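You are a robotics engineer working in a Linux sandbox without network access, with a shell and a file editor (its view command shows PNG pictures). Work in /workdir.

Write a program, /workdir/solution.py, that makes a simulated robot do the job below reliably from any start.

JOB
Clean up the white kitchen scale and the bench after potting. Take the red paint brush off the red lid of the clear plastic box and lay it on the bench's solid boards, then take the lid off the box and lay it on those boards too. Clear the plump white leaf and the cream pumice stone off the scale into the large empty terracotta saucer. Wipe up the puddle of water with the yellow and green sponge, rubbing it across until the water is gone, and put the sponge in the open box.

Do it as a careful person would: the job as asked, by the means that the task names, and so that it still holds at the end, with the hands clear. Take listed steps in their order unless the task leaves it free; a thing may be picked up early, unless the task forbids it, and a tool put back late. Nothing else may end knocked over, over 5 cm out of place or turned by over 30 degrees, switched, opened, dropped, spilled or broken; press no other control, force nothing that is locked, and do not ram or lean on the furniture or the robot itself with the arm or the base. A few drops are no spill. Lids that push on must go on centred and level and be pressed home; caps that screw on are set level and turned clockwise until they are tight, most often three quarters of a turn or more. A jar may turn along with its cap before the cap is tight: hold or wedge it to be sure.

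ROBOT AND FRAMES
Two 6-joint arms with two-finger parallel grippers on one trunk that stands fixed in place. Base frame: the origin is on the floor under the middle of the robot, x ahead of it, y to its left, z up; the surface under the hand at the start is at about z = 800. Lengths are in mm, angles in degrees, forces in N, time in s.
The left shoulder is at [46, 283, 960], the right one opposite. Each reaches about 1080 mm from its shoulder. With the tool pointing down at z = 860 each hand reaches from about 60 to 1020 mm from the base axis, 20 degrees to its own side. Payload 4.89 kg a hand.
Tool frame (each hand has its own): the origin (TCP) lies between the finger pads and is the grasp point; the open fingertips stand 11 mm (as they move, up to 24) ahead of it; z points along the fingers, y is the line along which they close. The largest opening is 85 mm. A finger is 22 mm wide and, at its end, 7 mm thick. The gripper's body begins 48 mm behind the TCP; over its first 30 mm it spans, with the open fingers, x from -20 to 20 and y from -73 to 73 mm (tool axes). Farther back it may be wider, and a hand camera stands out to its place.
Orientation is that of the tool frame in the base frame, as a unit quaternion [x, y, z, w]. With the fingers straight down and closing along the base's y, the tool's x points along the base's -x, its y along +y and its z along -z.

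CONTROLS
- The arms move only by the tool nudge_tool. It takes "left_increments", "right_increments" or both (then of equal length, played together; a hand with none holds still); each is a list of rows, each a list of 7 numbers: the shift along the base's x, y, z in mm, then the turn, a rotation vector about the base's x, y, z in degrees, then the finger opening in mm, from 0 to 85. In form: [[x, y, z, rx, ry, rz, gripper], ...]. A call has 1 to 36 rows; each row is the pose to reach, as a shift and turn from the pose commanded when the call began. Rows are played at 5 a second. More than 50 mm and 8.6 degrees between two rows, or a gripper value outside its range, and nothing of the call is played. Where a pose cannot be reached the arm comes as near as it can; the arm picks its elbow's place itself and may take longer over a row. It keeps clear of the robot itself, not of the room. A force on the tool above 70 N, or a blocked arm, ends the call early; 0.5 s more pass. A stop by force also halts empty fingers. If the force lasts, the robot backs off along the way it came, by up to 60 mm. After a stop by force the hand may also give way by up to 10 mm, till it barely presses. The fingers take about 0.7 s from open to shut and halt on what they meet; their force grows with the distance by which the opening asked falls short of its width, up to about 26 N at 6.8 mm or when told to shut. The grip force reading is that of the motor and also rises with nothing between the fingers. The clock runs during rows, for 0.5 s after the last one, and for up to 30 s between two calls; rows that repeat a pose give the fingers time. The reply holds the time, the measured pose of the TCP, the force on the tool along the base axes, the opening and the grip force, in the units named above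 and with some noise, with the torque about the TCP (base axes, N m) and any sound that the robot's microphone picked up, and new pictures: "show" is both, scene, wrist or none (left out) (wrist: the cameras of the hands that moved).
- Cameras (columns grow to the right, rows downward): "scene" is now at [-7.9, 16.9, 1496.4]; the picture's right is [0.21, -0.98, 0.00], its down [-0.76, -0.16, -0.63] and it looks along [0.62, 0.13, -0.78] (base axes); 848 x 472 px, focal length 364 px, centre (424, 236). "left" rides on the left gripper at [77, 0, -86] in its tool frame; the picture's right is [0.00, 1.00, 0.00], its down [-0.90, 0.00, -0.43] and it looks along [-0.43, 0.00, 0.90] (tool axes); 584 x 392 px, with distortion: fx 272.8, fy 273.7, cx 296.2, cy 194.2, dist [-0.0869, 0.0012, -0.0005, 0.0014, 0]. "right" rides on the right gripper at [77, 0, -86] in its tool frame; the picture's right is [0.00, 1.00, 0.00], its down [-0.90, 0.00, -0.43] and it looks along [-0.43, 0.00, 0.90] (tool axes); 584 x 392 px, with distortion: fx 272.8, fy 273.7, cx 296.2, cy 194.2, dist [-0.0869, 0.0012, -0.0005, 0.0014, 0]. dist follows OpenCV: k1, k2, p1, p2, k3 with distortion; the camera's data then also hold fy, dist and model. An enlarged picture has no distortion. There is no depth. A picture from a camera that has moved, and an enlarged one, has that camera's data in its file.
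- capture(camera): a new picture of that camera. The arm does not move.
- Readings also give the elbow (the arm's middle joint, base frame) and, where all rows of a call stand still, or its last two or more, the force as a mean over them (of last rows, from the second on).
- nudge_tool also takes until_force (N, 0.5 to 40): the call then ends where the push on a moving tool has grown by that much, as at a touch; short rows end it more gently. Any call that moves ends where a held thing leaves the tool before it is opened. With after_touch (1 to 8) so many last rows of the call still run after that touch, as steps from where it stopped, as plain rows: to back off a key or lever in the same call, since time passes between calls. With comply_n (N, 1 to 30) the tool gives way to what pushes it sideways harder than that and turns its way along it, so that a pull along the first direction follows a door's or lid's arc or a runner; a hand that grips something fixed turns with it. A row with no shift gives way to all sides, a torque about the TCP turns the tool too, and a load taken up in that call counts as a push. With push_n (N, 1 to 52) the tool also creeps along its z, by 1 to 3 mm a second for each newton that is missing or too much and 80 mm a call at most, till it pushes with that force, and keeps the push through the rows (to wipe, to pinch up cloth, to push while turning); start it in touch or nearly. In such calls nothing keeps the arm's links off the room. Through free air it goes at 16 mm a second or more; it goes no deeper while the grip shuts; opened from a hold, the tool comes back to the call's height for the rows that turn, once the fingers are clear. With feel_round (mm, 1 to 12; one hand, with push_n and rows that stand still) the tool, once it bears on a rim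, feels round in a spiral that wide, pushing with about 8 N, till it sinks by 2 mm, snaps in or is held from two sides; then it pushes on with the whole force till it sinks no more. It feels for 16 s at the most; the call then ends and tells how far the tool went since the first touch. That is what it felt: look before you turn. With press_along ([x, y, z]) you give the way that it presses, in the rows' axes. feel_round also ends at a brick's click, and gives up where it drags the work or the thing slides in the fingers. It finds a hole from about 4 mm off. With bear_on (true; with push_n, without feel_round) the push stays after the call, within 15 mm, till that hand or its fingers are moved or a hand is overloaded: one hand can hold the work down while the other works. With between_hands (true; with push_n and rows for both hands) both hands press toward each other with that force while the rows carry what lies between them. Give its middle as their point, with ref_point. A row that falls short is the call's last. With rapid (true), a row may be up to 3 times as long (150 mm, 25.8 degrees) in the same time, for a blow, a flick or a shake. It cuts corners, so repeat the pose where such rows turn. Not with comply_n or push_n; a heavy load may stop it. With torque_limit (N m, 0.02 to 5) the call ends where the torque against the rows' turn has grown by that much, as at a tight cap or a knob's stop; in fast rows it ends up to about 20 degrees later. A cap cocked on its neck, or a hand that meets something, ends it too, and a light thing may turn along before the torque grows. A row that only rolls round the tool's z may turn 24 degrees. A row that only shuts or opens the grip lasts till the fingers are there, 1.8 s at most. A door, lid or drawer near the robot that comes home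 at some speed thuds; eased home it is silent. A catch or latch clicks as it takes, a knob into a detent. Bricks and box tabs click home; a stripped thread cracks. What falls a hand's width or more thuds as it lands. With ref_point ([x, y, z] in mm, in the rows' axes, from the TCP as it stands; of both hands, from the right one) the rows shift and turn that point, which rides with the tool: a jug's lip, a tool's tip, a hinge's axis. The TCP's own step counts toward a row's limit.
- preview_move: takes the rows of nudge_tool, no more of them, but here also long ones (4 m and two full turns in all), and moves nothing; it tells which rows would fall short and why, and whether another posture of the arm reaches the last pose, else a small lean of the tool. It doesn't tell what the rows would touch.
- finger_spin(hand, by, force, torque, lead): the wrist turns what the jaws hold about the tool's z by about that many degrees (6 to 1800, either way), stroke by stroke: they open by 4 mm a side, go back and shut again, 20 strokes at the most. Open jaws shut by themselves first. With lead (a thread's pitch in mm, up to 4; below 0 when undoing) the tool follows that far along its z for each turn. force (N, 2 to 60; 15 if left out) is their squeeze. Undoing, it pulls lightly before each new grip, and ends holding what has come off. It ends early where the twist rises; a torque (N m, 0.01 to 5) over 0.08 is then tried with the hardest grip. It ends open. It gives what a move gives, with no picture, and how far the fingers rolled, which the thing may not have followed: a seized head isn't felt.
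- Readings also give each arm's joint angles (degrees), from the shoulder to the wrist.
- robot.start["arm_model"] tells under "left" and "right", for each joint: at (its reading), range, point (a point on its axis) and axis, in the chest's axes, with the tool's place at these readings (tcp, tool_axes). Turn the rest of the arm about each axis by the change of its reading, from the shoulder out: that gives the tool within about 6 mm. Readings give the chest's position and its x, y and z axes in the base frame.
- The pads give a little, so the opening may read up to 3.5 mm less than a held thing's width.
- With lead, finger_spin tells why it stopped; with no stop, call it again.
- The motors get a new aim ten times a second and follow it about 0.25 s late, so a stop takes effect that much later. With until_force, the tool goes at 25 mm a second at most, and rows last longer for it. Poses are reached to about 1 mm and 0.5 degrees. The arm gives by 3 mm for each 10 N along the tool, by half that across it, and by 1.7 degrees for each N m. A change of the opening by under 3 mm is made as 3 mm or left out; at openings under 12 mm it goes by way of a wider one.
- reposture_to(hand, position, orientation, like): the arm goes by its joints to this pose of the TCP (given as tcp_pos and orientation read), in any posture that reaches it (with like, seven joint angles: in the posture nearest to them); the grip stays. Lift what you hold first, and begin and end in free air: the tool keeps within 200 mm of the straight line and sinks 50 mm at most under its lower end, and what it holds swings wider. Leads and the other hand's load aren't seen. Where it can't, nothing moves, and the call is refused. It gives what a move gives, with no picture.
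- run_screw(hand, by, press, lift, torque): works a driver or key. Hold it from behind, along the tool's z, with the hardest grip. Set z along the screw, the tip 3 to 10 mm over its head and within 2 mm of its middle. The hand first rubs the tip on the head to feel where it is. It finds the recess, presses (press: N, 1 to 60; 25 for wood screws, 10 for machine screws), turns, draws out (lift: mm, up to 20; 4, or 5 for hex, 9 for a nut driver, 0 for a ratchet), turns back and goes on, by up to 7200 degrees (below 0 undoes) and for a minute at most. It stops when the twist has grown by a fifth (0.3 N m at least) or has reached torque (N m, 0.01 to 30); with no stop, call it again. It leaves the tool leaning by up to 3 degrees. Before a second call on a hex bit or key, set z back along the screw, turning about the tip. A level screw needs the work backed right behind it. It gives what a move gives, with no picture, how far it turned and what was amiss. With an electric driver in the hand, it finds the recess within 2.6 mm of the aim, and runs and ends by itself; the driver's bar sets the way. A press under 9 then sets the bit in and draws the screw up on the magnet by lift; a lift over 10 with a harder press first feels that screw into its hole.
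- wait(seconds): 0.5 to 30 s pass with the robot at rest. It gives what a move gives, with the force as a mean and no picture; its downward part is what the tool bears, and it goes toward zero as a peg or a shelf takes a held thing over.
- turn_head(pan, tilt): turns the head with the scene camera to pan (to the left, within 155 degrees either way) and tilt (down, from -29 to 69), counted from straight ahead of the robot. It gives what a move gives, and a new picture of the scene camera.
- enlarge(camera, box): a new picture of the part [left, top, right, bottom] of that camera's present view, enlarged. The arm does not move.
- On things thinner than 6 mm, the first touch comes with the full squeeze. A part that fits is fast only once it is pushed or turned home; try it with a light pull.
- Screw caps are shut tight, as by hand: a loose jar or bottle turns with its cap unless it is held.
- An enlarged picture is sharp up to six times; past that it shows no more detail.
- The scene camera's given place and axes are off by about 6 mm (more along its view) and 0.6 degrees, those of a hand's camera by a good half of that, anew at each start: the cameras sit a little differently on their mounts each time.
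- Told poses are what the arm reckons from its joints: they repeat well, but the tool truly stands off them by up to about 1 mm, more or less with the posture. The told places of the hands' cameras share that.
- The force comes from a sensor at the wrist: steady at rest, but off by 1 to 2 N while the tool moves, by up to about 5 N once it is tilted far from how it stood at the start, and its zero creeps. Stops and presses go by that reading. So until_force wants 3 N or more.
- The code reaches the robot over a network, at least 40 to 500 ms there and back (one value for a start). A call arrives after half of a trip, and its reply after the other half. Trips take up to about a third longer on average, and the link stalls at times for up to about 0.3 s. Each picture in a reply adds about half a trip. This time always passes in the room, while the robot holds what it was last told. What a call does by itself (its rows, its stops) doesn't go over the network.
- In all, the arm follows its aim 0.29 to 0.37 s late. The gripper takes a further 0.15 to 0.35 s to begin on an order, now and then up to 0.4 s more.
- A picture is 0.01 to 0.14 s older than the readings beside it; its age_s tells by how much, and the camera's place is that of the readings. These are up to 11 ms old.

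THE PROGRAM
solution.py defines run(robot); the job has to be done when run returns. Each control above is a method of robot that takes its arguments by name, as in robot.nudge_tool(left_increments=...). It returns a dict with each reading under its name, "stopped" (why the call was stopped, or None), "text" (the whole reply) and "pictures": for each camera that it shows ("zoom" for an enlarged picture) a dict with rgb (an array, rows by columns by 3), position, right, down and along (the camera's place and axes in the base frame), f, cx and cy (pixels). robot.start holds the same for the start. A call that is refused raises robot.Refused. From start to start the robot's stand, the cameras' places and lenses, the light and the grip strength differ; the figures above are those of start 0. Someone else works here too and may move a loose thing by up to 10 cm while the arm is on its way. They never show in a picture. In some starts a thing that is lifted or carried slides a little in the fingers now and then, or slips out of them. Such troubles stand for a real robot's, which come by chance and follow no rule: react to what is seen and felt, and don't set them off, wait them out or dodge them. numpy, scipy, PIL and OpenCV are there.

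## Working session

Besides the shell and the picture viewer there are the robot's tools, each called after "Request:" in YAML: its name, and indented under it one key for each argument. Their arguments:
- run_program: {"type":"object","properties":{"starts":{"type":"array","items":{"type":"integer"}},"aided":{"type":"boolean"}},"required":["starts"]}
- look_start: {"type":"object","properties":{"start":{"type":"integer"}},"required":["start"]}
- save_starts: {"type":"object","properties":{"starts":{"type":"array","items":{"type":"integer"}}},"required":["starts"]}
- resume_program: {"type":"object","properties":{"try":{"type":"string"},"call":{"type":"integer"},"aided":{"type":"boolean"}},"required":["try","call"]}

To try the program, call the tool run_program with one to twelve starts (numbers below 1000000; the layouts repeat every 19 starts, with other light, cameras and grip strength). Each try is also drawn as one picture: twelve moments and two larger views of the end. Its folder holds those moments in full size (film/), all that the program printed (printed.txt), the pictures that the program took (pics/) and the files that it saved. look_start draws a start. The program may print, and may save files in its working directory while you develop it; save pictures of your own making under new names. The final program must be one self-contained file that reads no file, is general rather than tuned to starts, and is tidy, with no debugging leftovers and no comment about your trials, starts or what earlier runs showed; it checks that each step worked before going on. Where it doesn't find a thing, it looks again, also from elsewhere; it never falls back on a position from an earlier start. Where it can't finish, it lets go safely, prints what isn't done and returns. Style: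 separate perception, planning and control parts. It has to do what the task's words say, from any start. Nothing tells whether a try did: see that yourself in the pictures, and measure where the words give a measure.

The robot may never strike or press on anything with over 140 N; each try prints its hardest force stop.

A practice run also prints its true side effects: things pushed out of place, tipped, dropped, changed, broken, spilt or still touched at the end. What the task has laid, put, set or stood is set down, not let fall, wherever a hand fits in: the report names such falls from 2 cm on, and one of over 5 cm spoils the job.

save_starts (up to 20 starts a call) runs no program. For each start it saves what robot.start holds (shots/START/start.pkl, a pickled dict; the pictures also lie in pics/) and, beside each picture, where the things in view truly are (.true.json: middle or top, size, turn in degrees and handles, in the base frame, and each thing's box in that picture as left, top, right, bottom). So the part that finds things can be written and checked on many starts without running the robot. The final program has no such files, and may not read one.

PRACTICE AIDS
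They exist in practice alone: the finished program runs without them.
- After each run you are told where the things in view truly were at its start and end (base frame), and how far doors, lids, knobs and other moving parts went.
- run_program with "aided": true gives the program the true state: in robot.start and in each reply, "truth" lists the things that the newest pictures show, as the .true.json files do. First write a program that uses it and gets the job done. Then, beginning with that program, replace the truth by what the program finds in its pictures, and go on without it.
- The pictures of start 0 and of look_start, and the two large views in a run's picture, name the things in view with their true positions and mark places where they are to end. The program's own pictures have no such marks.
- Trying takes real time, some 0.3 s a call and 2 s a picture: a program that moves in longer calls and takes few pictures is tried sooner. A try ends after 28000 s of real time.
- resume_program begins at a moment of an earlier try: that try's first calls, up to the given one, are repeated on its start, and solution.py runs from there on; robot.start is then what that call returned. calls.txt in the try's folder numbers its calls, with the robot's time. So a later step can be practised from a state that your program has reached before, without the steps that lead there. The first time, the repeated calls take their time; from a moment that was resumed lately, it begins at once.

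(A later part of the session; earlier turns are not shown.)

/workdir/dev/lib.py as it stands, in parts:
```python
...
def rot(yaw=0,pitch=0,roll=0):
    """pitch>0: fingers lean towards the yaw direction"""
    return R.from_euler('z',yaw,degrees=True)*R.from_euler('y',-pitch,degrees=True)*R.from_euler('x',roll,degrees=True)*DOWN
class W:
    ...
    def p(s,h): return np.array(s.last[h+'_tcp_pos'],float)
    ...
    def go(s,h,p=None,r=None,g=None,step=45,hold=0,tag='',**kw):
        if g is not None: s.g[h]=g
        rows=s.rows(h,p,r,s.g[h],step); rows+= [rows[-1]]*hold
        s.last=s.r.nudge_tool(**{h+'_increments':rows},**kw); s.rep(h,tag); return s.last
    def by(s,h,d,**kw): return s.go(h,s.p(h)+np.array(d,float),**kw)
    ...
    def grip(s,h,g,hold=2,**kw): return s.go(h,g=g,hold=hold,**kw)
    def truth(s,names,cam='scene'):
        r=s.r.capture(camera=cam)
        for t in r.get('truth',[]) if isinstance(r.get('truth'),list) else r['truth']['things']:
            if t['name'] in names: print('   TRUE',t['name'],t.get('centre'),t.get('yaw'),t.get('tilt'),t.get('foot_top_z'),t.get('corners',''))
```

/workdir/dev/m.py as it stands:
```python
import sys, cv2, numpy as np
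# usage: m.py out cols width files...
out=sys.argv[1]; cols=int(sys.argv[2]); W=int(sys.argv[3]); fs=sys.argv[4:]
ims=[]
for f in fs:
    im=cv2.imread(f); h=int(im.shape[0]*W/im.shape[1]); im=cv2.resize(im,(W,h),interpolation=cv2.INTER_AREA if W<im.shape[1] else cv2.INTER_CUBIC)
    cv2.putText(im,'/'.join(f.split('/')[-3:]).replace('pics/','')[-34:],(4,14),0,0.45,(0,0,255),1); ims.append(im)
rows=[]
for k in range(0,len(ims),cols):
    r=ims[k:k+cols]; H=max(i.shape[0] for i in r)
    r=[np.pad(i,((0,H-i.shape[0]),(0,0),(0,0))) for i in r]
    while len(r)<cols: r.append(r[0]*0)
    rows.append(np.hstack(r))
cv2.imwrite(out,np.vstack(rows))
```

Request:
resume_program:
  try: "007_start0"
  call: 94
  aided: true

```text
start 0: the program ran to its end; ended at 192 s after 17 calls; force stops 0; side effects: sponge is still touched; sponge was laid on the spill, not wiped over it; picture: runs/008_start0/film.png
truly, at the start (base frame, mm): paint brush middle [667.0, -215.0, 872.0], turned 11.0 degrees; potting bench top [760.0, -200.0, 800.0], turned -90.0 degrees; cuttings box middle [650.0, -200.0, 830.0], turned 1.0 degrees; cocoon plant leaf middle [691.0, 255.0, 823.0], turned -90.0 degrees; pot saucer middle [890.0, 220.0, 810.0], turned -90.0 degrees; pumice stone middle [692.0, 183.0, 829.0], turned -88.0 degrees; sponge middle [670.0, 0.0, 816.0]; lid middle [650.0, -200.0, 859.0], turned 1.0 degrees; kitchen scale tare button middle [584.0, 165.0, 819.0], slid to -0.0 (shut 0.0, open 2.0); kitchen scale middle [670.0, 220.0, 809.0], turned -90.0 degrees; tool drawer middle [716.0, -200.0, 705.0], slid to 0.0 (shut 0.0, open 320.0)
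truly, at the end (base frame, mm): paint brush middle [682.0, -479.0, 806.0], turned 0.0 degrees; potting bench top [760.0, -200.0, 800.0], turned -90.0 degrees; cuttings box middle [650.0, -200.0, 830.0], turned 1.0 degrees; cocoon plant leaf middle [890.0, 245.0, 810.0], turned -90.0 degrees; pot saucer middle [890.0, 220.0, 810.0], turned -90.0 degrees; pumice stone middle [885.0, 196.0, 816.0], turned -179.0 degrees; sponge middle [702.0, -300.0, 927.0]; lid middle [659.0, -343.0, 813.0], turned -1.0 degrees; shrivelled leaf middle [843.0, -432.0, 803.0], turned -55.0 degrees; tool drawer middle [716.0, -200.0, 705.0], slid to 0.0 (shut 0.0, open 320.0); kitchen scale tare button middle [584.0, 165.0, 819.0], slid to -0.0 (shut 0.0, open 2.0); kitchen scale middle [670.0, 220.0, 809.0], turned -90.0 degrees; cream glazed pot middle [875.0, -585.0, 858.0], turned -90.0 degrees; lid middle [900.0, 355.0, 894.0], turned -90.0 degrees; large terracotta pot middle [1058.0, -461.0, 849.0], turned -90.0 degrees; label drawer middle [717.0, 338.0, 705.0], slid to 0.0 (shut 0.0, open 320.0)
truly, parts that move: kitchen scale tare button slides from 0 (shut) to 2 (open) mm: -0 at the start, -0 to -0 on the way, -0 at the end; tool drawer slides from 0 (shut) to 320 (open) mm: 0 at the start, 0 to 0 on the way, 0 at the end; label drawer slides from 0 (shut) to 320 (open) mm: 0 at the start, 0 to 0 on the way, 0 at the end; sprung prong of the tweezer spoon turns from 0 (shut) to 15 (open) degrees: -0 at the start, -0 to -0 on the way, -0 at the end; cloth drawer slides from 0 (shut) to 320 (open) mm: 0 at the start, 0 to 0 on the way, 0 at the end
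 left t 164.7 [559.4, 299.9, 1100.5] F [0.0, -0.2, 0.1] T [0.03, 0.01, -0.01] gap 85.1 0.0 
 right t 167.3 [670.1, 0.5, 928.8] F [0.0, -0.2, -0.3] T [0.03, -0.02, 0.0] gap 85.1 0.1 
 right t 169.6 [669.7, -0.6, 833.9] F [-0.5, 0.0, 0.2] T [-0.02, -0.08, 0.0] gap 85.1 0.1 
 right t 172.2 [670.2, -0.4, 835.2] F [-0.3, -0.1, 2.8] T [-0.03, -0.03, 0.01] gap 51.5 5.5 
 right t 173.9 [669.8, -0.5, 874.1] F [0.1, 0.1, -1.0] T [-0.03, 0.01, -0.02] gap 51.2 4.3 
   TRUE cuttings box [650.0, -200.0, 830.0] 1.0 0 [800.0, 861.0] 
   TRUE sponge [670.0, 0.0, 851.0] None None None [[714.0, -31.0, 838.0], [714.0, 31.0, 838.0], [626.0, 31.0, 839.0], [626.0, -31.0, 839.0]]
 right t 176.5 [849.7, 9.3, 929.9] F [-0.3, -0.3, -0.4] T [0.02, -0.06, -0.01] gap 51.2 4.3 
 right t 178.0 [848.5, 28.6, 902.4] F [-0.5, 0.0, -0.6] T [-0.01, -0.09, 0.0] gap 51.2 4.1 right hand out of reach, approached as far as the arm can: row 2 (row 2: joint 3 at its end (1 is at the shoulder); short by 34.0 mm and 0.0 degrees)
touch right t 181.4 [848.4, 28.7, 877.7] F [0.1, 0.3, -0.1] T [-0.06, 0.0, 0.0] gap 51.2 4.6 
 right t 182.8 [848.2, 42.7, 877.0] F [0.2, 0.0, -0.6] T [-0.01, 0.01, 0.0] gap 51.2 3.7 right hand out of reach, approached as far as the arm can: row 1 (row 1: joint 3 at its end (1 is at the shoulder); short by 28.0 mm and 0.0 degrees)
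   TRUE cuttings box [650.0, -200.0, 830.0] 1.0 0 [800.0, 861.0] 
   TRUE sponge [848.0, 43.0, 854.0] None None None [[893.0, 12.0, 841.0], [893.0, 74.0, 842.0], [805.0, 74.0, 841.0], [805.0, 12.0, 841.0]]
 right t 186.2 [849.6, -60.3, 875.5] F [-0.2, 0.4, -0.1] T [-0.07, -0.01, 0.0] gap 51.2 4.2 
   TRUE cuttings box [650.0, -200.0, 830.0] 1.0 0 [800.0, 861.0] 
   TRUE sponge [850.0, -59.0, 853.0] None None None [[894.0, -90.0, 840.0], [894.0, -29.0, 840.0], [806.0, -29.0, 840.0], [806.0, -90.0, 840.0]]
 right t 187.6 [849.6, -60.4, 905.1] F [-0.5, 0.6, -1.2] T [-0.11, -0.09, -0.02] gap 51.2 4.4 
 right t 188.9 [849.9, 10.9, 930.3] F [-0.5, 0.1, -0.8] T [-0.01, -0.09, 0.0] gap 51.2 4.4 
 right t 191.5 [700.0, -301.0, 949.9] F [-0.3, 0.9, -0.6] T [-0.14, -0.05, 0.0] gap 51.2 4.6
```

```bash
cd /workdir; ls runs/008_start0/pics/*.png | xargs -n1 basename | tr '\n' ' '; tail -1 runs/008_start0/calls.txt;  python3 dev/m.py viz/a.png 3 520 $(ls runs/008_start0/pics/*_{right,zoom}.png)
```

```text
124_scene.png 126_right.png 128_right.png 130_right.png 131_scene.png 132_right.png 134_right.png 136_scene.png 137_right.png 138_scene.png 140_right.png 142_zoom.png 111 191.7 s enlarge
```

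View /workdir/viz/a.png

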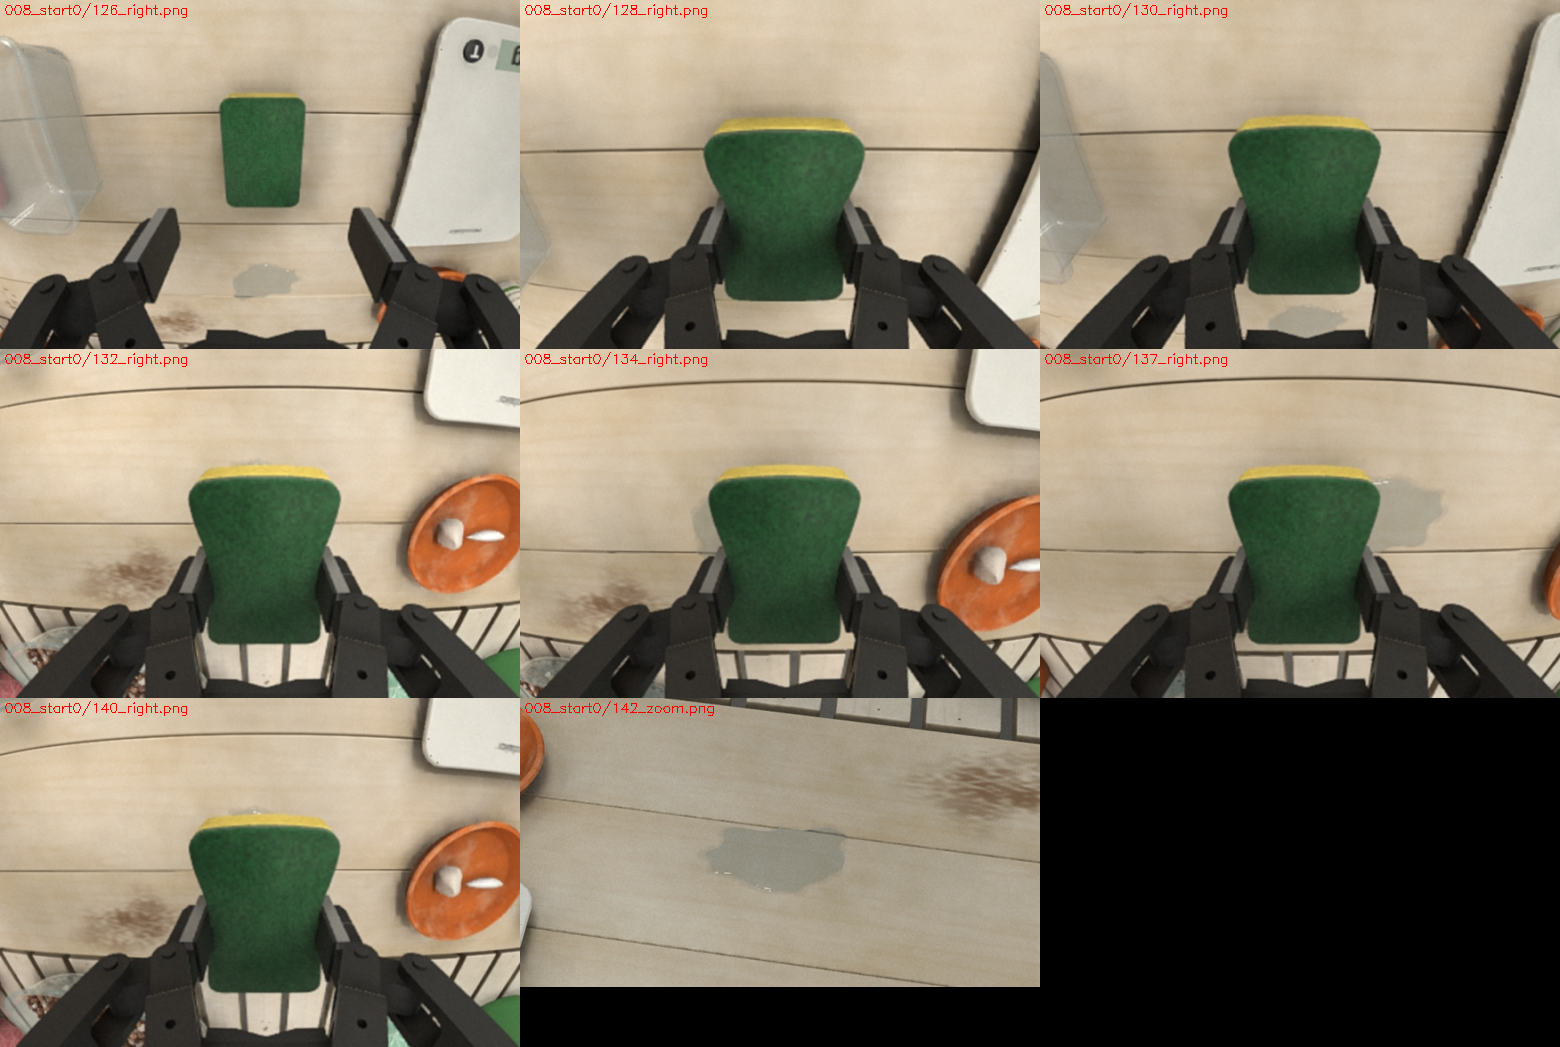

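```bash
cd /workdir; cat > dev/e5.py <<'E'
def run(robot):
    w=W(robot); h='right'; N=['sponge','cuttings box']
    w.go('left',[560,300,1100])
    r=rot(0,20)
    w.go(h,[640,0,920],r,g=85,show='wrist')
    w.go(h,[663,0,835],step=15)
    w.grip(h,38,show='wrist')
    w.by(h,[0,0,40],step=10,show='wrist')
    w.truth(N)
    w.go(h,[843,70,875])
    w.go(h,[843,70,850])
    w.by(h,[0,0,-25],step=2,until_force=4,tag='touch',show='wrist')
    z=w.p(h)[2]
    w.go(h,[843,70,z-2],hold=3)
    w.truth(N)
    w.go(h,[843,-60,z-2],step=10,show='wrist')
    w.truth(N)
    w.by(h,[0,0,30]); w.go(h,[760,-60,900],show='wrist')
    w.go(h,[760,-250,920]); robot.enlarge(camera='scene',box=[440,130,540,190])
    w.go(h,[843,-60,860]); w.go(h,[843,-60,z-2],step=10)
    w.go(h,[843,70,z-2],step=10); w.go(h,[843,-60,z-2],step=10)
    w.by(h,[0,0,30]); w.go(h,[760,-60,900],show='wrist')
    w.go(h,[760,-250,920]); robot.enlarge(camera='scene',box=[440,130,540,190])
    w.go(h,[643,-200,920],rot(1,20),show='wrist')
    w.go(h,[643,-200,880],step=10)
    w.by(h,[0,0,-50],step=3,until_force=3,tag='in box',show='wrist')
    w.truth(N)
    w.grip(h,50); w.truth(N)
    w.grip(h,56); w.truth(N)
    w.by(h,[0,0,60],step=5,show='wrist'); w.truth(N)
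    w.go(h,[650,-200,1000],rot(0),g=85,show='wrist'); w.truth(N)
E
cat dev/lib.py dev/e5.py > solution.py
```

```text
(no output)
```

Request:
resume_program:
  try: "007_start0"
  call: 94
  aided: true

```text
start 0: the program ran to its end; ended at 226 s after 37 calls; force stops 0; side effects: seed box was pushed out of place; seed box is still touched; sponge is still touched; picture: runs/009_start0/film.png
truly, at the start (base frame, mm): paint brush middle [667.0, -215.0, 872.0], turned 11.0 degrees; potting bench top [760.0, -200.0, 800.0], turned -90.0 degrees; cuttings box middle [650.0, -200.0, 830.0], turned 1.0 degrees; cocoon plant leaf middle [691.0, 255.0, 823.0], turned -90.0 degrees; pot saucer middle [890.0, 220.0, 810.0], turned -90.0 degrees; pumice stone middle [692.0, 183.0, 829.0], turned -88.0 degrees; sponge middle [670.0, 0.0, 816.0]; lid middle [650.0, -200.0, 859.0], turned 1.0 degrees; kitchen scale tare button middle [584.0, 165.0, 819.0], slid to -0.0 (shut 0.0, open 2.0); kitchen scale middle [670.0, 220.0, 809.0], turned -90.0 degrees; tool drawer middle [716.0, -200.0, 705.0], slid to 0.0 (shut 0.0, open 320.0)
truly, at the end (base frame, mm): paint brush middle [682.0, -479.0, 806.0], turned 0.0 degrees; potting bench top [760.0, -200.0, 800.0], turned -90.0 degrees; cuttings box middle [650.0, -200.0, 981.0], turned 0.0 degrees; cocoon plant leaf middle [890.0, 245.0, 810.0], turned -90.0 degrees; pot saucer middle [890.0, 220.0, 810.0], turned -90.0 degrees; pumice stone middle [885.0, 196.0, 816.0], turned -179.0 degrees; sponge middle [649.0, -200.0, 972.0]; lid middle [659.0, -343.0, 813.0], turned -1.0 degrees; tool drawer middle [716.0, -200.0, 705.0], slid to 0.0 (shut 0.0, open 320.0); kitchen scale tare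 button middle [584.0, 165.0, 819.0], slid to -0.0 (shut 0.0, open 2.0); kitchen scale middle [670.0, 220.0, 809.0], turned -90.0 degrees; shrivelled leaf middle [843.0, -432.0, 803.0], turned -55.0 degrees; lid middle [900.0, 355.0, 894.0], turned -90.0 degrees; label drawer middle [717.0, 338.0, 705.0], slid to 0.0 (shut 0.0, open 320.0); fertiliser jar middle [900.0, 355.0, 849.0], turned -90.0 degrees
truly, parts that move: kitchen scale tare button slides from 0 (shut) to 2 (open) mm: -0 at the start, -0 to -0 on the way, -0 at the end; tool drawer slides from 0 (shut) to 320 (open) mm: 0 at the start, 0 to 0 on the way, 0 at the end; label drawer slides from 0 (shut) to 320 (open) mm: 0 at the start, 0 to 0 on the way, 0 at the end
 F [-0.2, 0.4, -0.1] T [-0.05, -0.07, -0.05] gap 39.6 6.0 
 right t 192.1 [843.1, -60.2, 859.8] F [0.1, -0.4, -0.4] T [0.06, -0.07, 0.0] gap 39.6 5.1 
 right t 193.3 [842.7, -59.9, 842.1] F [-0.7, 0.4, 3.6] T [-0.05, -0.09, -0.06] gap 39.9 6.4 
 right t 196.7 [843.2, 69.5, 840.4] F [-0.4, -1.9, 2.8] T [-0.09, -0.13, -0.07] gap 39.9 6.6 
 right t 200.1 [842.7, -58.3, 840.7] F [-0.7, 2.9, 2.7] T [-0.03, -0.17, -0.08] gap 39.9 6.4 
 right t 201.1 [843.1, -59.2, 868.7] F [0.2, 0.2, -0.5] T [-0.01, -0.05, -0.06] gap 39.6 5.6 
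 right t 202.3 [759.9, -60.3, 900.1] F [0.2, 0.3, -0.8] T [-0.04, -0.04, -0.05] gap 39.6 5.8 
 right t 204.4 [759.9, -249.7, 920.4] F [0.3, 0.3, 0.0] T [-0.03, -0.01, -0.06] gap 39.6 5.2 
 right t 206.1 [643.0, -200.5, 919.8] F [0.3, 0.3, -0.5] T [-0.03, -0.05, -0.05] gap 39.6 5.4 
 right t 207.8 [643.2, -200.3, 880.5] F [-0.3, 0.5, 0.1] T [-0.06, -0.07, -0.06] gap 39.6 5.8 
in box right t 211.3 [642.9, -200.2, 847.5] F [0.2, 0.5, 1.5] T [-0.06, -0.01, -0.06] gap 39.9 5.9 stopped in row 14 (right hand): TOUCH
   TRUE cuttings box [650.0, -200.0, 830.0] 1.0 0 [800.0, 861.0] 
   TRUE sponge [652.0, -200.0, 821.0] None None None [[696.0, -230.0, 808.0], [695.0, -167.0, 809.0], [609.0, -169.0, 810.0], [610.0, -232.0, 810.0]]
 right t 213.5 [642.9, -200.2, 847.7] F [0.3, 0.4, 3.2] T [-0.06, -0.05, -0.07] gap 46.5 0.1 
   TRUE cuttings box [650.0, -200.0, 830.0] 1.0 0 [800.0, 861.0] 
   TRUE sponge [652.0, -200.0, 822.0] None None None [[696.0, -230.0, 808.0], [695.0, -168.0, 809.0], [608.0, -169.0, 810.0], [609.0, -232.0, 810.0]]
 right t 220.0 [642.8, -200.2, 847.7] F [0.4, 0.4, 3.2] T [-0.04, 0.06, -0.07] gap 47.5 0.1 
   TRUE cuttings box [650.0, -200.0, 830.0] 1.0 0 [800.0, 861.0] 
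   TRUE sponge [651.0, -200.0, 822.0] None None None [[696.0, -230.0, 808.0], [694.0, -168.0, 809.0], [607.0, -169.0, 811.0], [609.0, -232.0, 810.0]]
 right t 223.6 [643.3, -200.1, 906.9] F [-0.2, 0.2, -1.5] T [-0.02, -0.1, -0.06] gap 47.5 0.0 
   TRUE cuttings box [650.0, -200.0, 889.0] 1.0 0 [859.0, 920.0] 
   TRUE sponge [652.0, -200.0, 881.0] None None None [[696.0, -230.0, 868.0], [695.0, -167.0, 868.0], [608.0, -169.0, 870.0], [609.0, -232.0, 869.0]]
 right t 225.6 [649.7, -200.1, 999.5] F [0.3, 0.2, -1.9] T [-0.04, 0.02, -0.02] gap 47.5 0.0 
   TRUE cuttings box [650.0, -200.0, 981.0] 0.0 20 [924.0, 1037.0] 
   TRUE sponge [649.0, -200.0, 972.0] None None None [[695.0, -229.0, 968.0], [696.0, -170.0, 969.0], [605.0, -168.0, 977.0], [604.0, -231.0, 976.0]]
```

```bash
cd /workdir; head -16 runs/009_start0/printed.txt | cut -c1-170 | sed 's/T \[[^]]*\]//'; python3 dev/m.py viz/a.png 4 420 $(ls runs/009_start0/pics/*_{right,zoom}.png | sort)
```

```text
 left t 164.6 [560.5, 300.3, 1100.2] F [0.3, 0.0, -0.1]  gap 85.1 0.0 
 right t 167.3 [639.3, -0.5, 919.7] F [0.1, -0.2, -0.2]  gap 85.1 0.1 
 right t 169.4 [663.3, 0.4, 835.5] F [-0.3, -0.2, 0.3]  gap 85.1 0.0 
 right t 172.3 [663.0, 0.8, 837.8] F [-1.5, 0.2, 5.2]  gap 40.3 7.6 
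 right t 174.0 [662.8, 0.5, 875.1] F [-0.2, 0.7, 0.1]  gap 39.6 5.6 
   TRUE cuttings box [650.0, -200.0, 830.0] 1.0 0 [800.0, 861.0] 
   TRUE sponge [671.0, 1.0, 847.0] None None None [[714.0, -30.0, 834.0], [714.0, 33.0, 834.0], [629.0, 33.0, 837.0], [629.0, -31.0, 836.0]]
 right t 176.2 [843.6, 70.2, 875.0] F [-0.5, 0.1, -0.4]  gap 39.6 5.7 
 right t 177.2 [843.3, 69.9, 850.6] F [-0.1, 0.3, -0.3]  gap 39.6 5.5 
touch right t 179.5 [843.2, 70.1, 842.5] F [0.1, 0.2, 1.8]  gap 39.9 6.6 stopped in row 8 (right hand): TOUCH
 right t 181.3 [843.1, 70.1, 840.8] F [-0.1, 0.2, 3.5]  gap 40.3 7.2 
   TRUE cuttings box [650.0, -200.0, 830.0] 1.0 0 [800.0, 861.0] 
   TRUE sponge [851.0, 71.0, 817.0] None None None [[895.0, 40.0, 804.0], [895.0, 102.0, 804.0], [808.0, 102.0, 805.0], [808.0, 39.0, 805.0]]
 right t 185.2 [842.5, -59.2, 840.3] F [-0.1, 2.8, 3.1]  gap 40.3 6.8 
   TRUE cuttings box [650.0, -200.0, 830.0] 1.0 0 [800.0, 861.0] 
   TRUE sponge [851.0, -56.0, 817.0] None None None [[896.0, -87.0, 829.0], [894.0, -24.0, 806.0], [809.0, -25.0, 806.0], [808.0, -87.0, 828.0]]
```

View /workdir/viz/a.png

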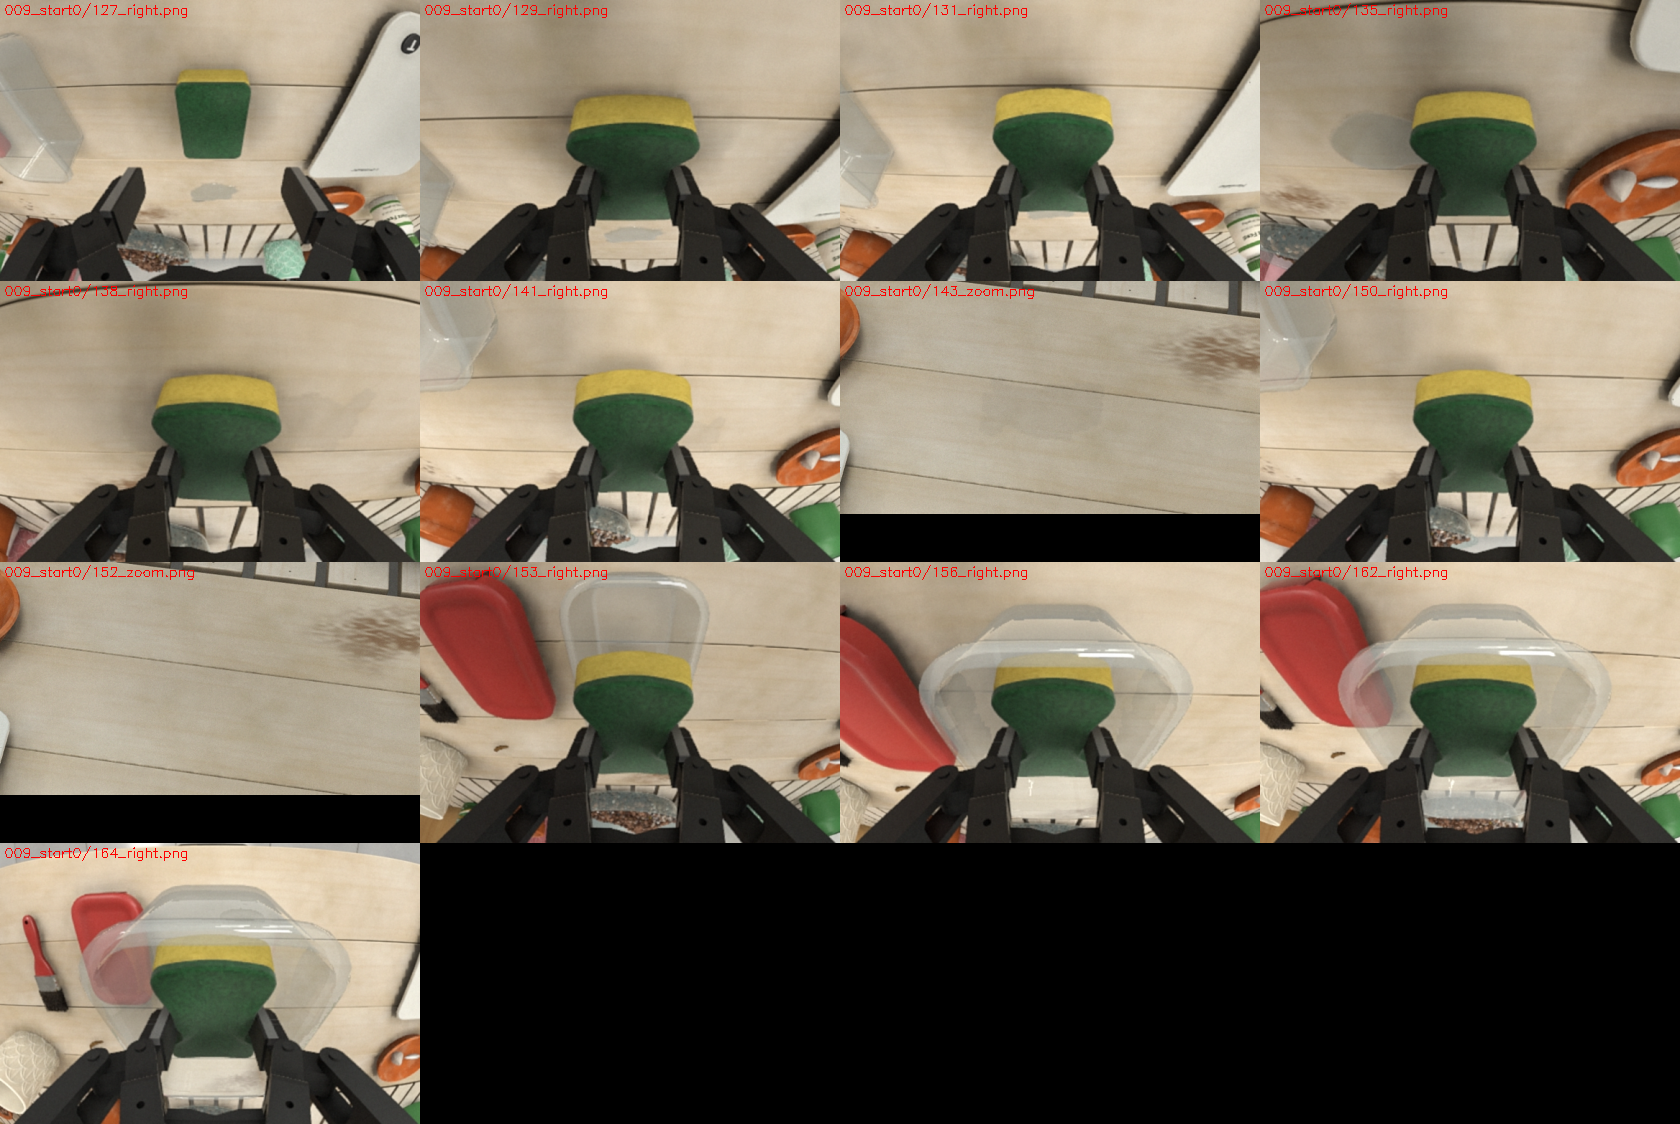

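```bash
cd /workdir; cat > dev/e6.py <<'E'
def run(robot):
    w=W(robot); h='right'; N=['sponge','cuttings box']
    w.go(h,[640,-200,920],rot(1),g=35,hold=2)
    for z in (875,870,865,860,855,850,845,840):
        w.go(h,[640,-200,z],step=10)
        w.grip(h,80,tag=f'Z{z}')
        w.grip(h,35)
    w.go(h,[640,-200,950],step=10)
    w.go(h,[650,-200,980],g=85,show='wrist')
    w.truth(N)
E
cat dev/lib.py dev/e6.py > solution.py
```

```text
(no output)
```

Request:
resume_program:
  try: "007_start0"
  call: 94
  aided: true

```text
start 0: the program ran to its end; ended at 222 s after 28 calls; force stops 0; side effects: sponge was laid on the spill, not wiped over it; picture: runs/010_start0/film.png
truly, at the start (base frame, mm): paint brush middle [667.0, -215.0, 872.0], turned 11.0 degrees; potting bench top [760.0, -200.0, 800.0], turned -90.0 degrees; cuttings box middle [650.0, -200.0, 830.0], turned 1.0 degrees; cocoon plant leaf middle [691.0, 255.0, 823.0], turned -90.0 degrees; pot saucer middle [890.0, 220.0, 810.0], turned -90.0 degrees; pumice stone middle [692.0, 183.0, 829.0], turned -88.0 degrees; sponge middle [670.0, 0.0, 816.0]; lid middle [650.0, -200.0, 859.0], turned 1.0 degrees; kitchen scale tare button middle [584.0, 165.0, 819.0], slid to -0.0 (shut 0.0, open 2.0); kitchen scale middle [670.0, 220.0, 809.0], turned -90.0 degrees; tool drawer middle [716.0, -200.0, 705.0], slid to 0.0 (shut 0.0, open 320.0)
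truly, at the end (base frame, mm): paint brush middle [682.0, -479.0, 806.0], turned 0.0 degrees; potting bench top [760.0, -200.0, 800.0], turned -90.0 degrees; cuttings box middle [649.0, -231.0, 830.0], turned 1.0 degrees; cocoon plant leaf middle [890.0, 245.0, 810.0], turned -90.0 degrees; pot saucer middle [890.0, 220.0, 810.0], turned -90.0 degrees; pumice stone middle [885.0, 196.0, 816.0], turned -179.0 degrees; sponge middle [670.0, 0.0, 816.0]; kitchen scale middle [670.0, 220.0, 809.0], turned -90.0 degrees; lid middle [659.0, -343.0, 813.0], turned -1.0 degrees; kitchen scale tare button middle [584.0, 165.0, 819.0], slid to -0.0 (shut 0.0, open 2.0); lid middle [900.0, 355.0, 894.0], turned -90.0 degrees; fertiliser jar middle [900.0, 355.0, 849.0], turned -90.0 degrees; tool drawer middle [716.0, -200.0, 705.0], slid to 0.0 (shut 0.0, open 320.0); label drawer middle [717.0, 338.0, 705.0], slid to 0.0 (shut 0.0, open 320.0); shrivelled leaf middle [843.0, -432.0, 803.0], turned -55.0 degrees
truly, parts that move: kitchen scale tare button slides from 0 (shut) to 2 (open) mm: -0 at the start, -0 to -0 on the way, -0 at the end; tool drawer slides from 0 (shut) to 320 (open) mm: 0 at the start, 0 to 0 on the way, 0 at the end; label drawer slides from 0 (shut) to 320 (open) mm: 0 at the start, 0 to 0 on the way, 0 at the end
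gap 79.9 0.1 
 right t 172.7 [641.3, -198.0, 882.2] F [0.2, 3.5, 13.5] T [0.44, -0.02, -0.02] gap 37.0 3.4 
 right t 173.9 [640.2, -200.6, 877.0] F [-1.3, 1.3, 29.6] T [0.78, 0.15, 0.02] gap 37.3 3.8 
Z870 right t 177.1 [639.7, -200.4, 877.3] F [-0.1, 0.7, -0.2] T [-0.12, -0.01, -0.01] gap 79.9 0.0 
 right t 179.1 [640.6, -199.1, 882.2] F [-0.7, 2.8, 8.5] T [0.19, -0.04, -0.02] gap 36.3 2.1 
 right t 181.2 [640.6, -196.5, 874.2] F [-8.4, 10.5, 57.9] T [1.84, 0.32, 0.21] gap 40.9 15.1 
Z865 right t 183.2 [640.8, -201.5, 854.5] F [-0.9, 2.7, 17.2] T [0.39, -0.01, -0.01] gap 79.5 0.1 
 right t 189.4 [639.9, -202.1, 848.9] F [-0.6, 1.5, 4.7] T [-0.07, -0.13, 0.02] gap 43.2 1.0 
 right t 191.4 [639.2, -200.5, 859.2] F [1.1, 0.6, 3.7] T [-0.06, -0.03, -0.01] gap 38.3 0.6 
Z860 right t 193.5 [639.2, -201.4, 859.4] F [0.4, 0.2, -0.7] T [-0.04, 0.05, 0.0] gap 79.9 0.0 
 right t 195.7 [639.2, -201.4, 859.4] F [0.4, 0.2, -0.5] T [-0.04, 0.05, 0.01] gap 35.6 0.2 
 right t 196.7 [640.0, -198.8, 853.1] F [-0.1, 0.2, -0.1] T [-0.03, -0.04, 0.0] gap 35.6 0.0 
Z855 right t 198.9 [640.0, -198.9, 852.8] F [0.1, -0.1, 0.0] T [0.0, -0.01, 0.0] gap 79.9 0.1 
 right t 201.1 [640.0, -198.9, 852.8] F [0.1, -0.1, 0.5] T [0.0, 0.0, -0.01] gap 35.3 0.1 
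 right t 202.1 [639.2, -200.3, 849.6] F [-0.5, 0.2, 0.0] T [-0.05, -0.08, 0.0] gap 35.3 0.2 
Z850 right t 204.3 [639.1, -200.2, 849.5] F [-0.3, 0.0, -0.3] T [-0.02, -0.05, 0.0] gap 80.5 0.2 
 right t 206.5 [639.1, -200.2, 849.5] F [-0.4, 0.4, -0.2] T [-0.07, -0.07, 0.0] gap 35.6 0.1 
 right t 207.5 [640.6, -200.0, 845.5] F [-0.2, 0.7, 0.0] T [-0.11, -0.02, 0.01] gap 35.6 0.1 
Z845 right t 209.5 [640.6, -200.0, 845.7] F [-0.1, 0.8, 0.1] T [-0.13, -0.01, -0.01] gap 80.9 0.1 
 right t 211.5 [640.6, -200.0, 845.7] F [-0.1, 0.7, 0.0] T [-0.1, -0.01, 0.0] gap 35.6 0.1 
 right t 212.5 [639.5, -200.2, 839.4] F [0.1, -0.3, -0.2] T [0.03, -0.01, 0.01] gap 35.6 0.1 
Z840 right t 214.9 [639.5, -200.3, 839.5] F [-0.1, -0.2, -0.1] T [0.02, -0.03, 0.01] gap 79.9 0.0 
 right t 216.9 [639.5, -200.2, 839.5] F [-0.1, -0.2, -0.1] T [0.01, -0.03, 0.0] gap 34.6 0.1 
 right t 220.1 [640.2, -200.1, 950.3] F [0.3, -0.1, -0.5] T [0.03, 0.01, -0.02] gap 34.6 0.0 
 right t 221.8 [649.7, -199.3, 979.9] F [-0.6, 0.4, -1.2] T [-0.06, -0.11, -0.02] gap 85.1 0.2 
   TRUE cuttings box [649.0, -231.0, 830.0] 1.0 0 [800.0, 861.0] 
   TRUE sponge [670.0, 0.0, 816.0] None None None [[715.0, -30.0, 829.0], [715.0, 30.0, 803.0], [625.0, 30.0, 803.0], [625.0, -30.0, 803.0]]
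```

```bash
cd /workdir; grep '^Z' runs/010_start0/printed.txt | cut -c1-170 | sed 's/T \[[^]]*\]//'
```

```text
Z875 right t 170.3 [640.5, -200.1, 875.5] F [0.2, 0.4, 0.0]  gap 79.9 0.1 
Z870 right t 177.1 [639.7, -200.4, 877.3] F [-0.1, 0.7, -0.2]  gap 79.9 0.0 
Z865 right t 183.2 [640.8, -201.5, 854.5] F [-0.9, 2.7, 17.2]  gap 79.5 0.1 
Z860 right t 193.5 [639.2, -201.4, 859.4] F [0.4, 0.2, -0.7]  gap 79.9 0.0 
Z855 right t 198.9 [640.0, -198.9, 852.8] F [0.1, -0.1, 0.0]  gap 79.9 0.1 
Z850 right t 204.3 [639.1, -200.2, 849.5] F [-0.3, 0.0, -0.3]  gap 80.5 0.2 
Z845 right t 209.5 [640.6, -200.0, 845.7] F [-0.1, 0.8, 0.1]  gap 80.9 0.1 
Z840 right t 214.9 [639.5, -200.3, 839.5] F [-0.1, -0.2, -0.1]  gap 79.9 0.0 
```

```bash
cd /workdir; cat > dev/e6.py <<'E'
def run(robot):
    w=W(robot); h='right'; N=['sponge','cuttings box']
    w.go(h,[640,-200,920],rot(1),g=35,hold=2)
    for z in (870,866,862,858,854,850,845):
        w.go(h,[640,-200,z],step=10)
        w.grip(h,66,tag=f'Z{z}')
        w.grip(h,35)
    w.go(h,[640,-200,950],step=10)
    w.go(h,[650,-200,980],g=85,show='wrist')
    w.truth(N)
E
cat dev/lib.py dev/e6.py > solution.py
```

```text
(no output)
```

Request:
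resume_program:
  try: "007_start0"
  call: 94

```text
start 0: the program crashed; ended at 220 s after 25 calls; force stops 0; side effects: sponge was laid on the spill, not wiped over it; picture: runs/011_start0/film.png
truly, at the start (base frame, mm): paint brush middle [667.0, -215.0, 872.0], turned 11.0 degrees; potting bench top [760.0, -200.0, 800.0], turned -90.0 degrees; cuttings box middle [650.0, -200.0, 830.0], turned 1.0 degrees; cocoon plant leaf middle [691.0, 255.0, 823.0], turned -90.0 degrees; pot saucer middle [890.0, 220.0, 810.0], turned -90.0 degrees; pumice stone middle [692.0, 183.0, 829.0], turned -88.0 degrees; sponge middle [670.0, 0.0, 816.0]; lid middle [650.0, -200.0, 859.0], turned 1.0 degrees; kitchen scale tare button middle [584.0, 165.0, 819.0], slid to -0.0 (shut 0.0, open 2.0); kitchen scale middle [670.0, 220.0, 809.0], turned -90.0 degrees; tool drawer middle [716.0, -200.0, 705.0], slid to 0.0 (shut 0.0, open 320.0)
truly, at the end (base frame, mm): paint brush middle [682.0, -479.0, 806.0], turned 0.0 degrees; potting bench top [760.0, -200.0, 800.0], turned -90.0 degrees; cuttings box middle [647.0, -199.0, 830.0], turned 1.0 degrees; cocoon plant leaf middle [890.0, 245.0, 810.0], turned -90.0 degrees; pot saucer middle [890.0, 220.0, 810.0], turned -90.0 degrees; pumice stone middle [885.0, 196.0, 816.0], turned -179.0 degrees; sponge middle [670.0, 0.0, 816.0]; kitchen scale middle [670.0, 220.0, 809.0], turned -90.0 degrees; lid middle [659.0, -343.0, 813.0], turned -1.0 degrees; kitchen scale tare button middle [584.0, 165.0, 819.0], slid to -0.0 (shut 0.0, open 2.0); lid middle [900.0, 355.0, 894.0], turned -90.0 degrees; fertiliser jar middle [900.0, 355.0, 849.0], turned -90.0 degrees; tool drawer middle [716.0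, -200.0, 705.0], slid to 0.0 (shut 0.0, open 320.0); label drawer middle [717.0, 338.0, 705.0], slid to 0.0 (shut 0.0, open 320.0); shrivelled leaf middle [843.0, -432.0, 803.0], turned -55.0 degrees
truly, parts that move: kitchen scale tare button slides from 0 (shut) to 2 (open) mm: -0 at the start, -0 to -0 on the way, -0 at the end; tool drawer slides from 0 (shut) to 320 (open) mm: 0 at the start, 0 to 0 on the way, 0 at the end; label drawer slides from 0 (shut) to 320 (open) mm: 0 at the start, 0 to 0 on the way, 0 at the end
, -0.1] T [-0.01, -0.03, 0.01] gap 35.3 0.0 
 right t 172.8 [640.0, -199.2, 865.3] F [-0.2, 0.3, -0.3] T [-0.07, -0.04, 0.01] gap 34.6 0.1 
Z866 right t 176.4 [640.1, -199.4, 865.1] F [-0.2, 0.5, -0.4] T [-0.09, -0.03, 0.0] gap 67.7 0.2 
 right t 178.6 [640.1, -199.3, 865.8] F [-0.2, 0.7, -0.2] T [-0.1, -0.04, 0.0] gap 34.6 0.0 
 right t 179.6 [640.5, -200.3, 861.6] F [0.1, 0.0, -0.3] T [-0.02, 0.01, 0.0] gap 34.6 0.0 
Z862 right t 182.5 [639.7, -200.6, 862.3] F [-1.0, 0.3, 1.6] T [-0.15, 0.0, -0.06] gap 56.8 0.2 
 right t 184.9 [640.1, -200.5, 861.6] F [-0.3, -0.4, -0.3] T [0.05, -0.05, 0.01] gap 34.6 0.1 
 right t 186.1 [640.0, -199.5, 858.1] F [-0.2, -0.3, 0.1] T [0.04, -0.03, 0.0] gap 34.6 0.0 
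Z858 right t 188.3 [639.9, -199.8, 857.3] F [-0.1, -0.1, -0.5] T [-0.01, -0.01, -0.01] gap 66.0 0.0 
 right t 190.5 [640.0, -199.6, 858.2] F [-0.2, 0.1, 0.1] T [-0.03, -0.06, 0.0] gap 35.6 0.1 
 right t 191.5 [640.1, -199.6, 854.3] F [-0.6, 0.5, -0.1] T [-0.08, -0.1, 0.01] gap 35.6 0.0 
Z854 right t 193.9 [640.1, -199.6, 854.0] F [-0.5, 0.5, -0.8] T [-0.08, -0.09, 0.02] gap 64.7 0.1 
 right t 196.7 [640.5, -200.4, 853.9] F [0.1, 0.3, -0.4] T [-0.05, 0.0, 0.0] gap 35.3 0.0 
 right t 197.7 [639.0, -199.6, 849.7] F [0.1, 0.2, -0.1] T [-0.05, 0.01, -0.01] gap 35.3 0.1 
Z850 right t 204.0 [639.0, -199.7, 849.6] F [0.4, 0.2, -0.9] T [-0.04, 0.05, 0.0] gap 50.2 0.2 
 right t 206.0 [639.0, -199.7, 849.6] F [0.5, 0.1, -0.3] T [-0.05, 0.05, -0.01] gap 35.3 0.1 
 right t 207.0 [640.1, -199.5, 845.4] F [-0.3, 0.1, 0.4] T [-0.04, -0.05, 0.01] gap 35.3 0.2 
Z845 right t 213.2 [640.5, -200.4, 845.1] F [0.2, 0.3, -0.3] T [-0.05, 0.01, -0.01] gap 47.5 0.0 
 right t 215.0 [640.3, -199.5, 845.0] F [-0.2, 0.3, 0.2] T [-0.05, -0.04, 0.0] gap 34.6 0.0 
 right t 218.1 [639.8, -200.4, 950.1] F [-0.6, 0.3, -1.0] T [-0.04, -0.11, -0.02] gap 34.6 0.1 
 right t 219.8 [650.2, -200.4, 980.2] F [-0.2, 0.8, -0.8] T [-0.13, -0.04, -0.02] gap 85.1 0.2 
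Traceback (most recent call last):
  File "solution.py", line 44, in run
    w.truth(N)
    ~~~~~~~^^^
  File "solution.py", line 33, in truth
    for t in r.get('truth',[]) if isinstance(r.get('truth'),list) else r['truth']['things']:
                                                                       ~^^^^^^^^^
KeyError: 'truth'
```

```bash
cd /workdir; grep '^Z' runs/011_start0/printed.txt | cut -c1-170 | sed 's/T \[[^]]*\]//'
```

```text
Z870 right t 169.7 [640.5, -200.2, 870.8] F [0.0, 0.2, 0.3]  gap 67.3 0.1 
Z866 right t 176.4 [640.1, -199.4, 865.1] F [-0.2, 0.5, -0.4]  gap 67.7 0.2 
Z862 right t 182.5 [639.7, -200.6, 862.3] F [-1.0, 0.3, 1.6]  gap 56.8 0.2 
Z858 right t 188.3 [639.9, -199.8, 857.3] F [-0.1, -0.1, -0.5]  gap 66.0 0.0 
Z854 right t 193.9 [640.1, -199.6, 854.0] F [-0.5, 0.5, -0.8]  gap 64.7 0.1 
Z850 right t 204.0 [639.0, -199.7, 849.6] F [0.4, 0.2, -0.9]  gap 50.2 0.2 
Z845 right t 213.2 [640.5, -200.4, 845.1] F [0.2, 0.3, -0.3]  gap 47.5 0.0 
```

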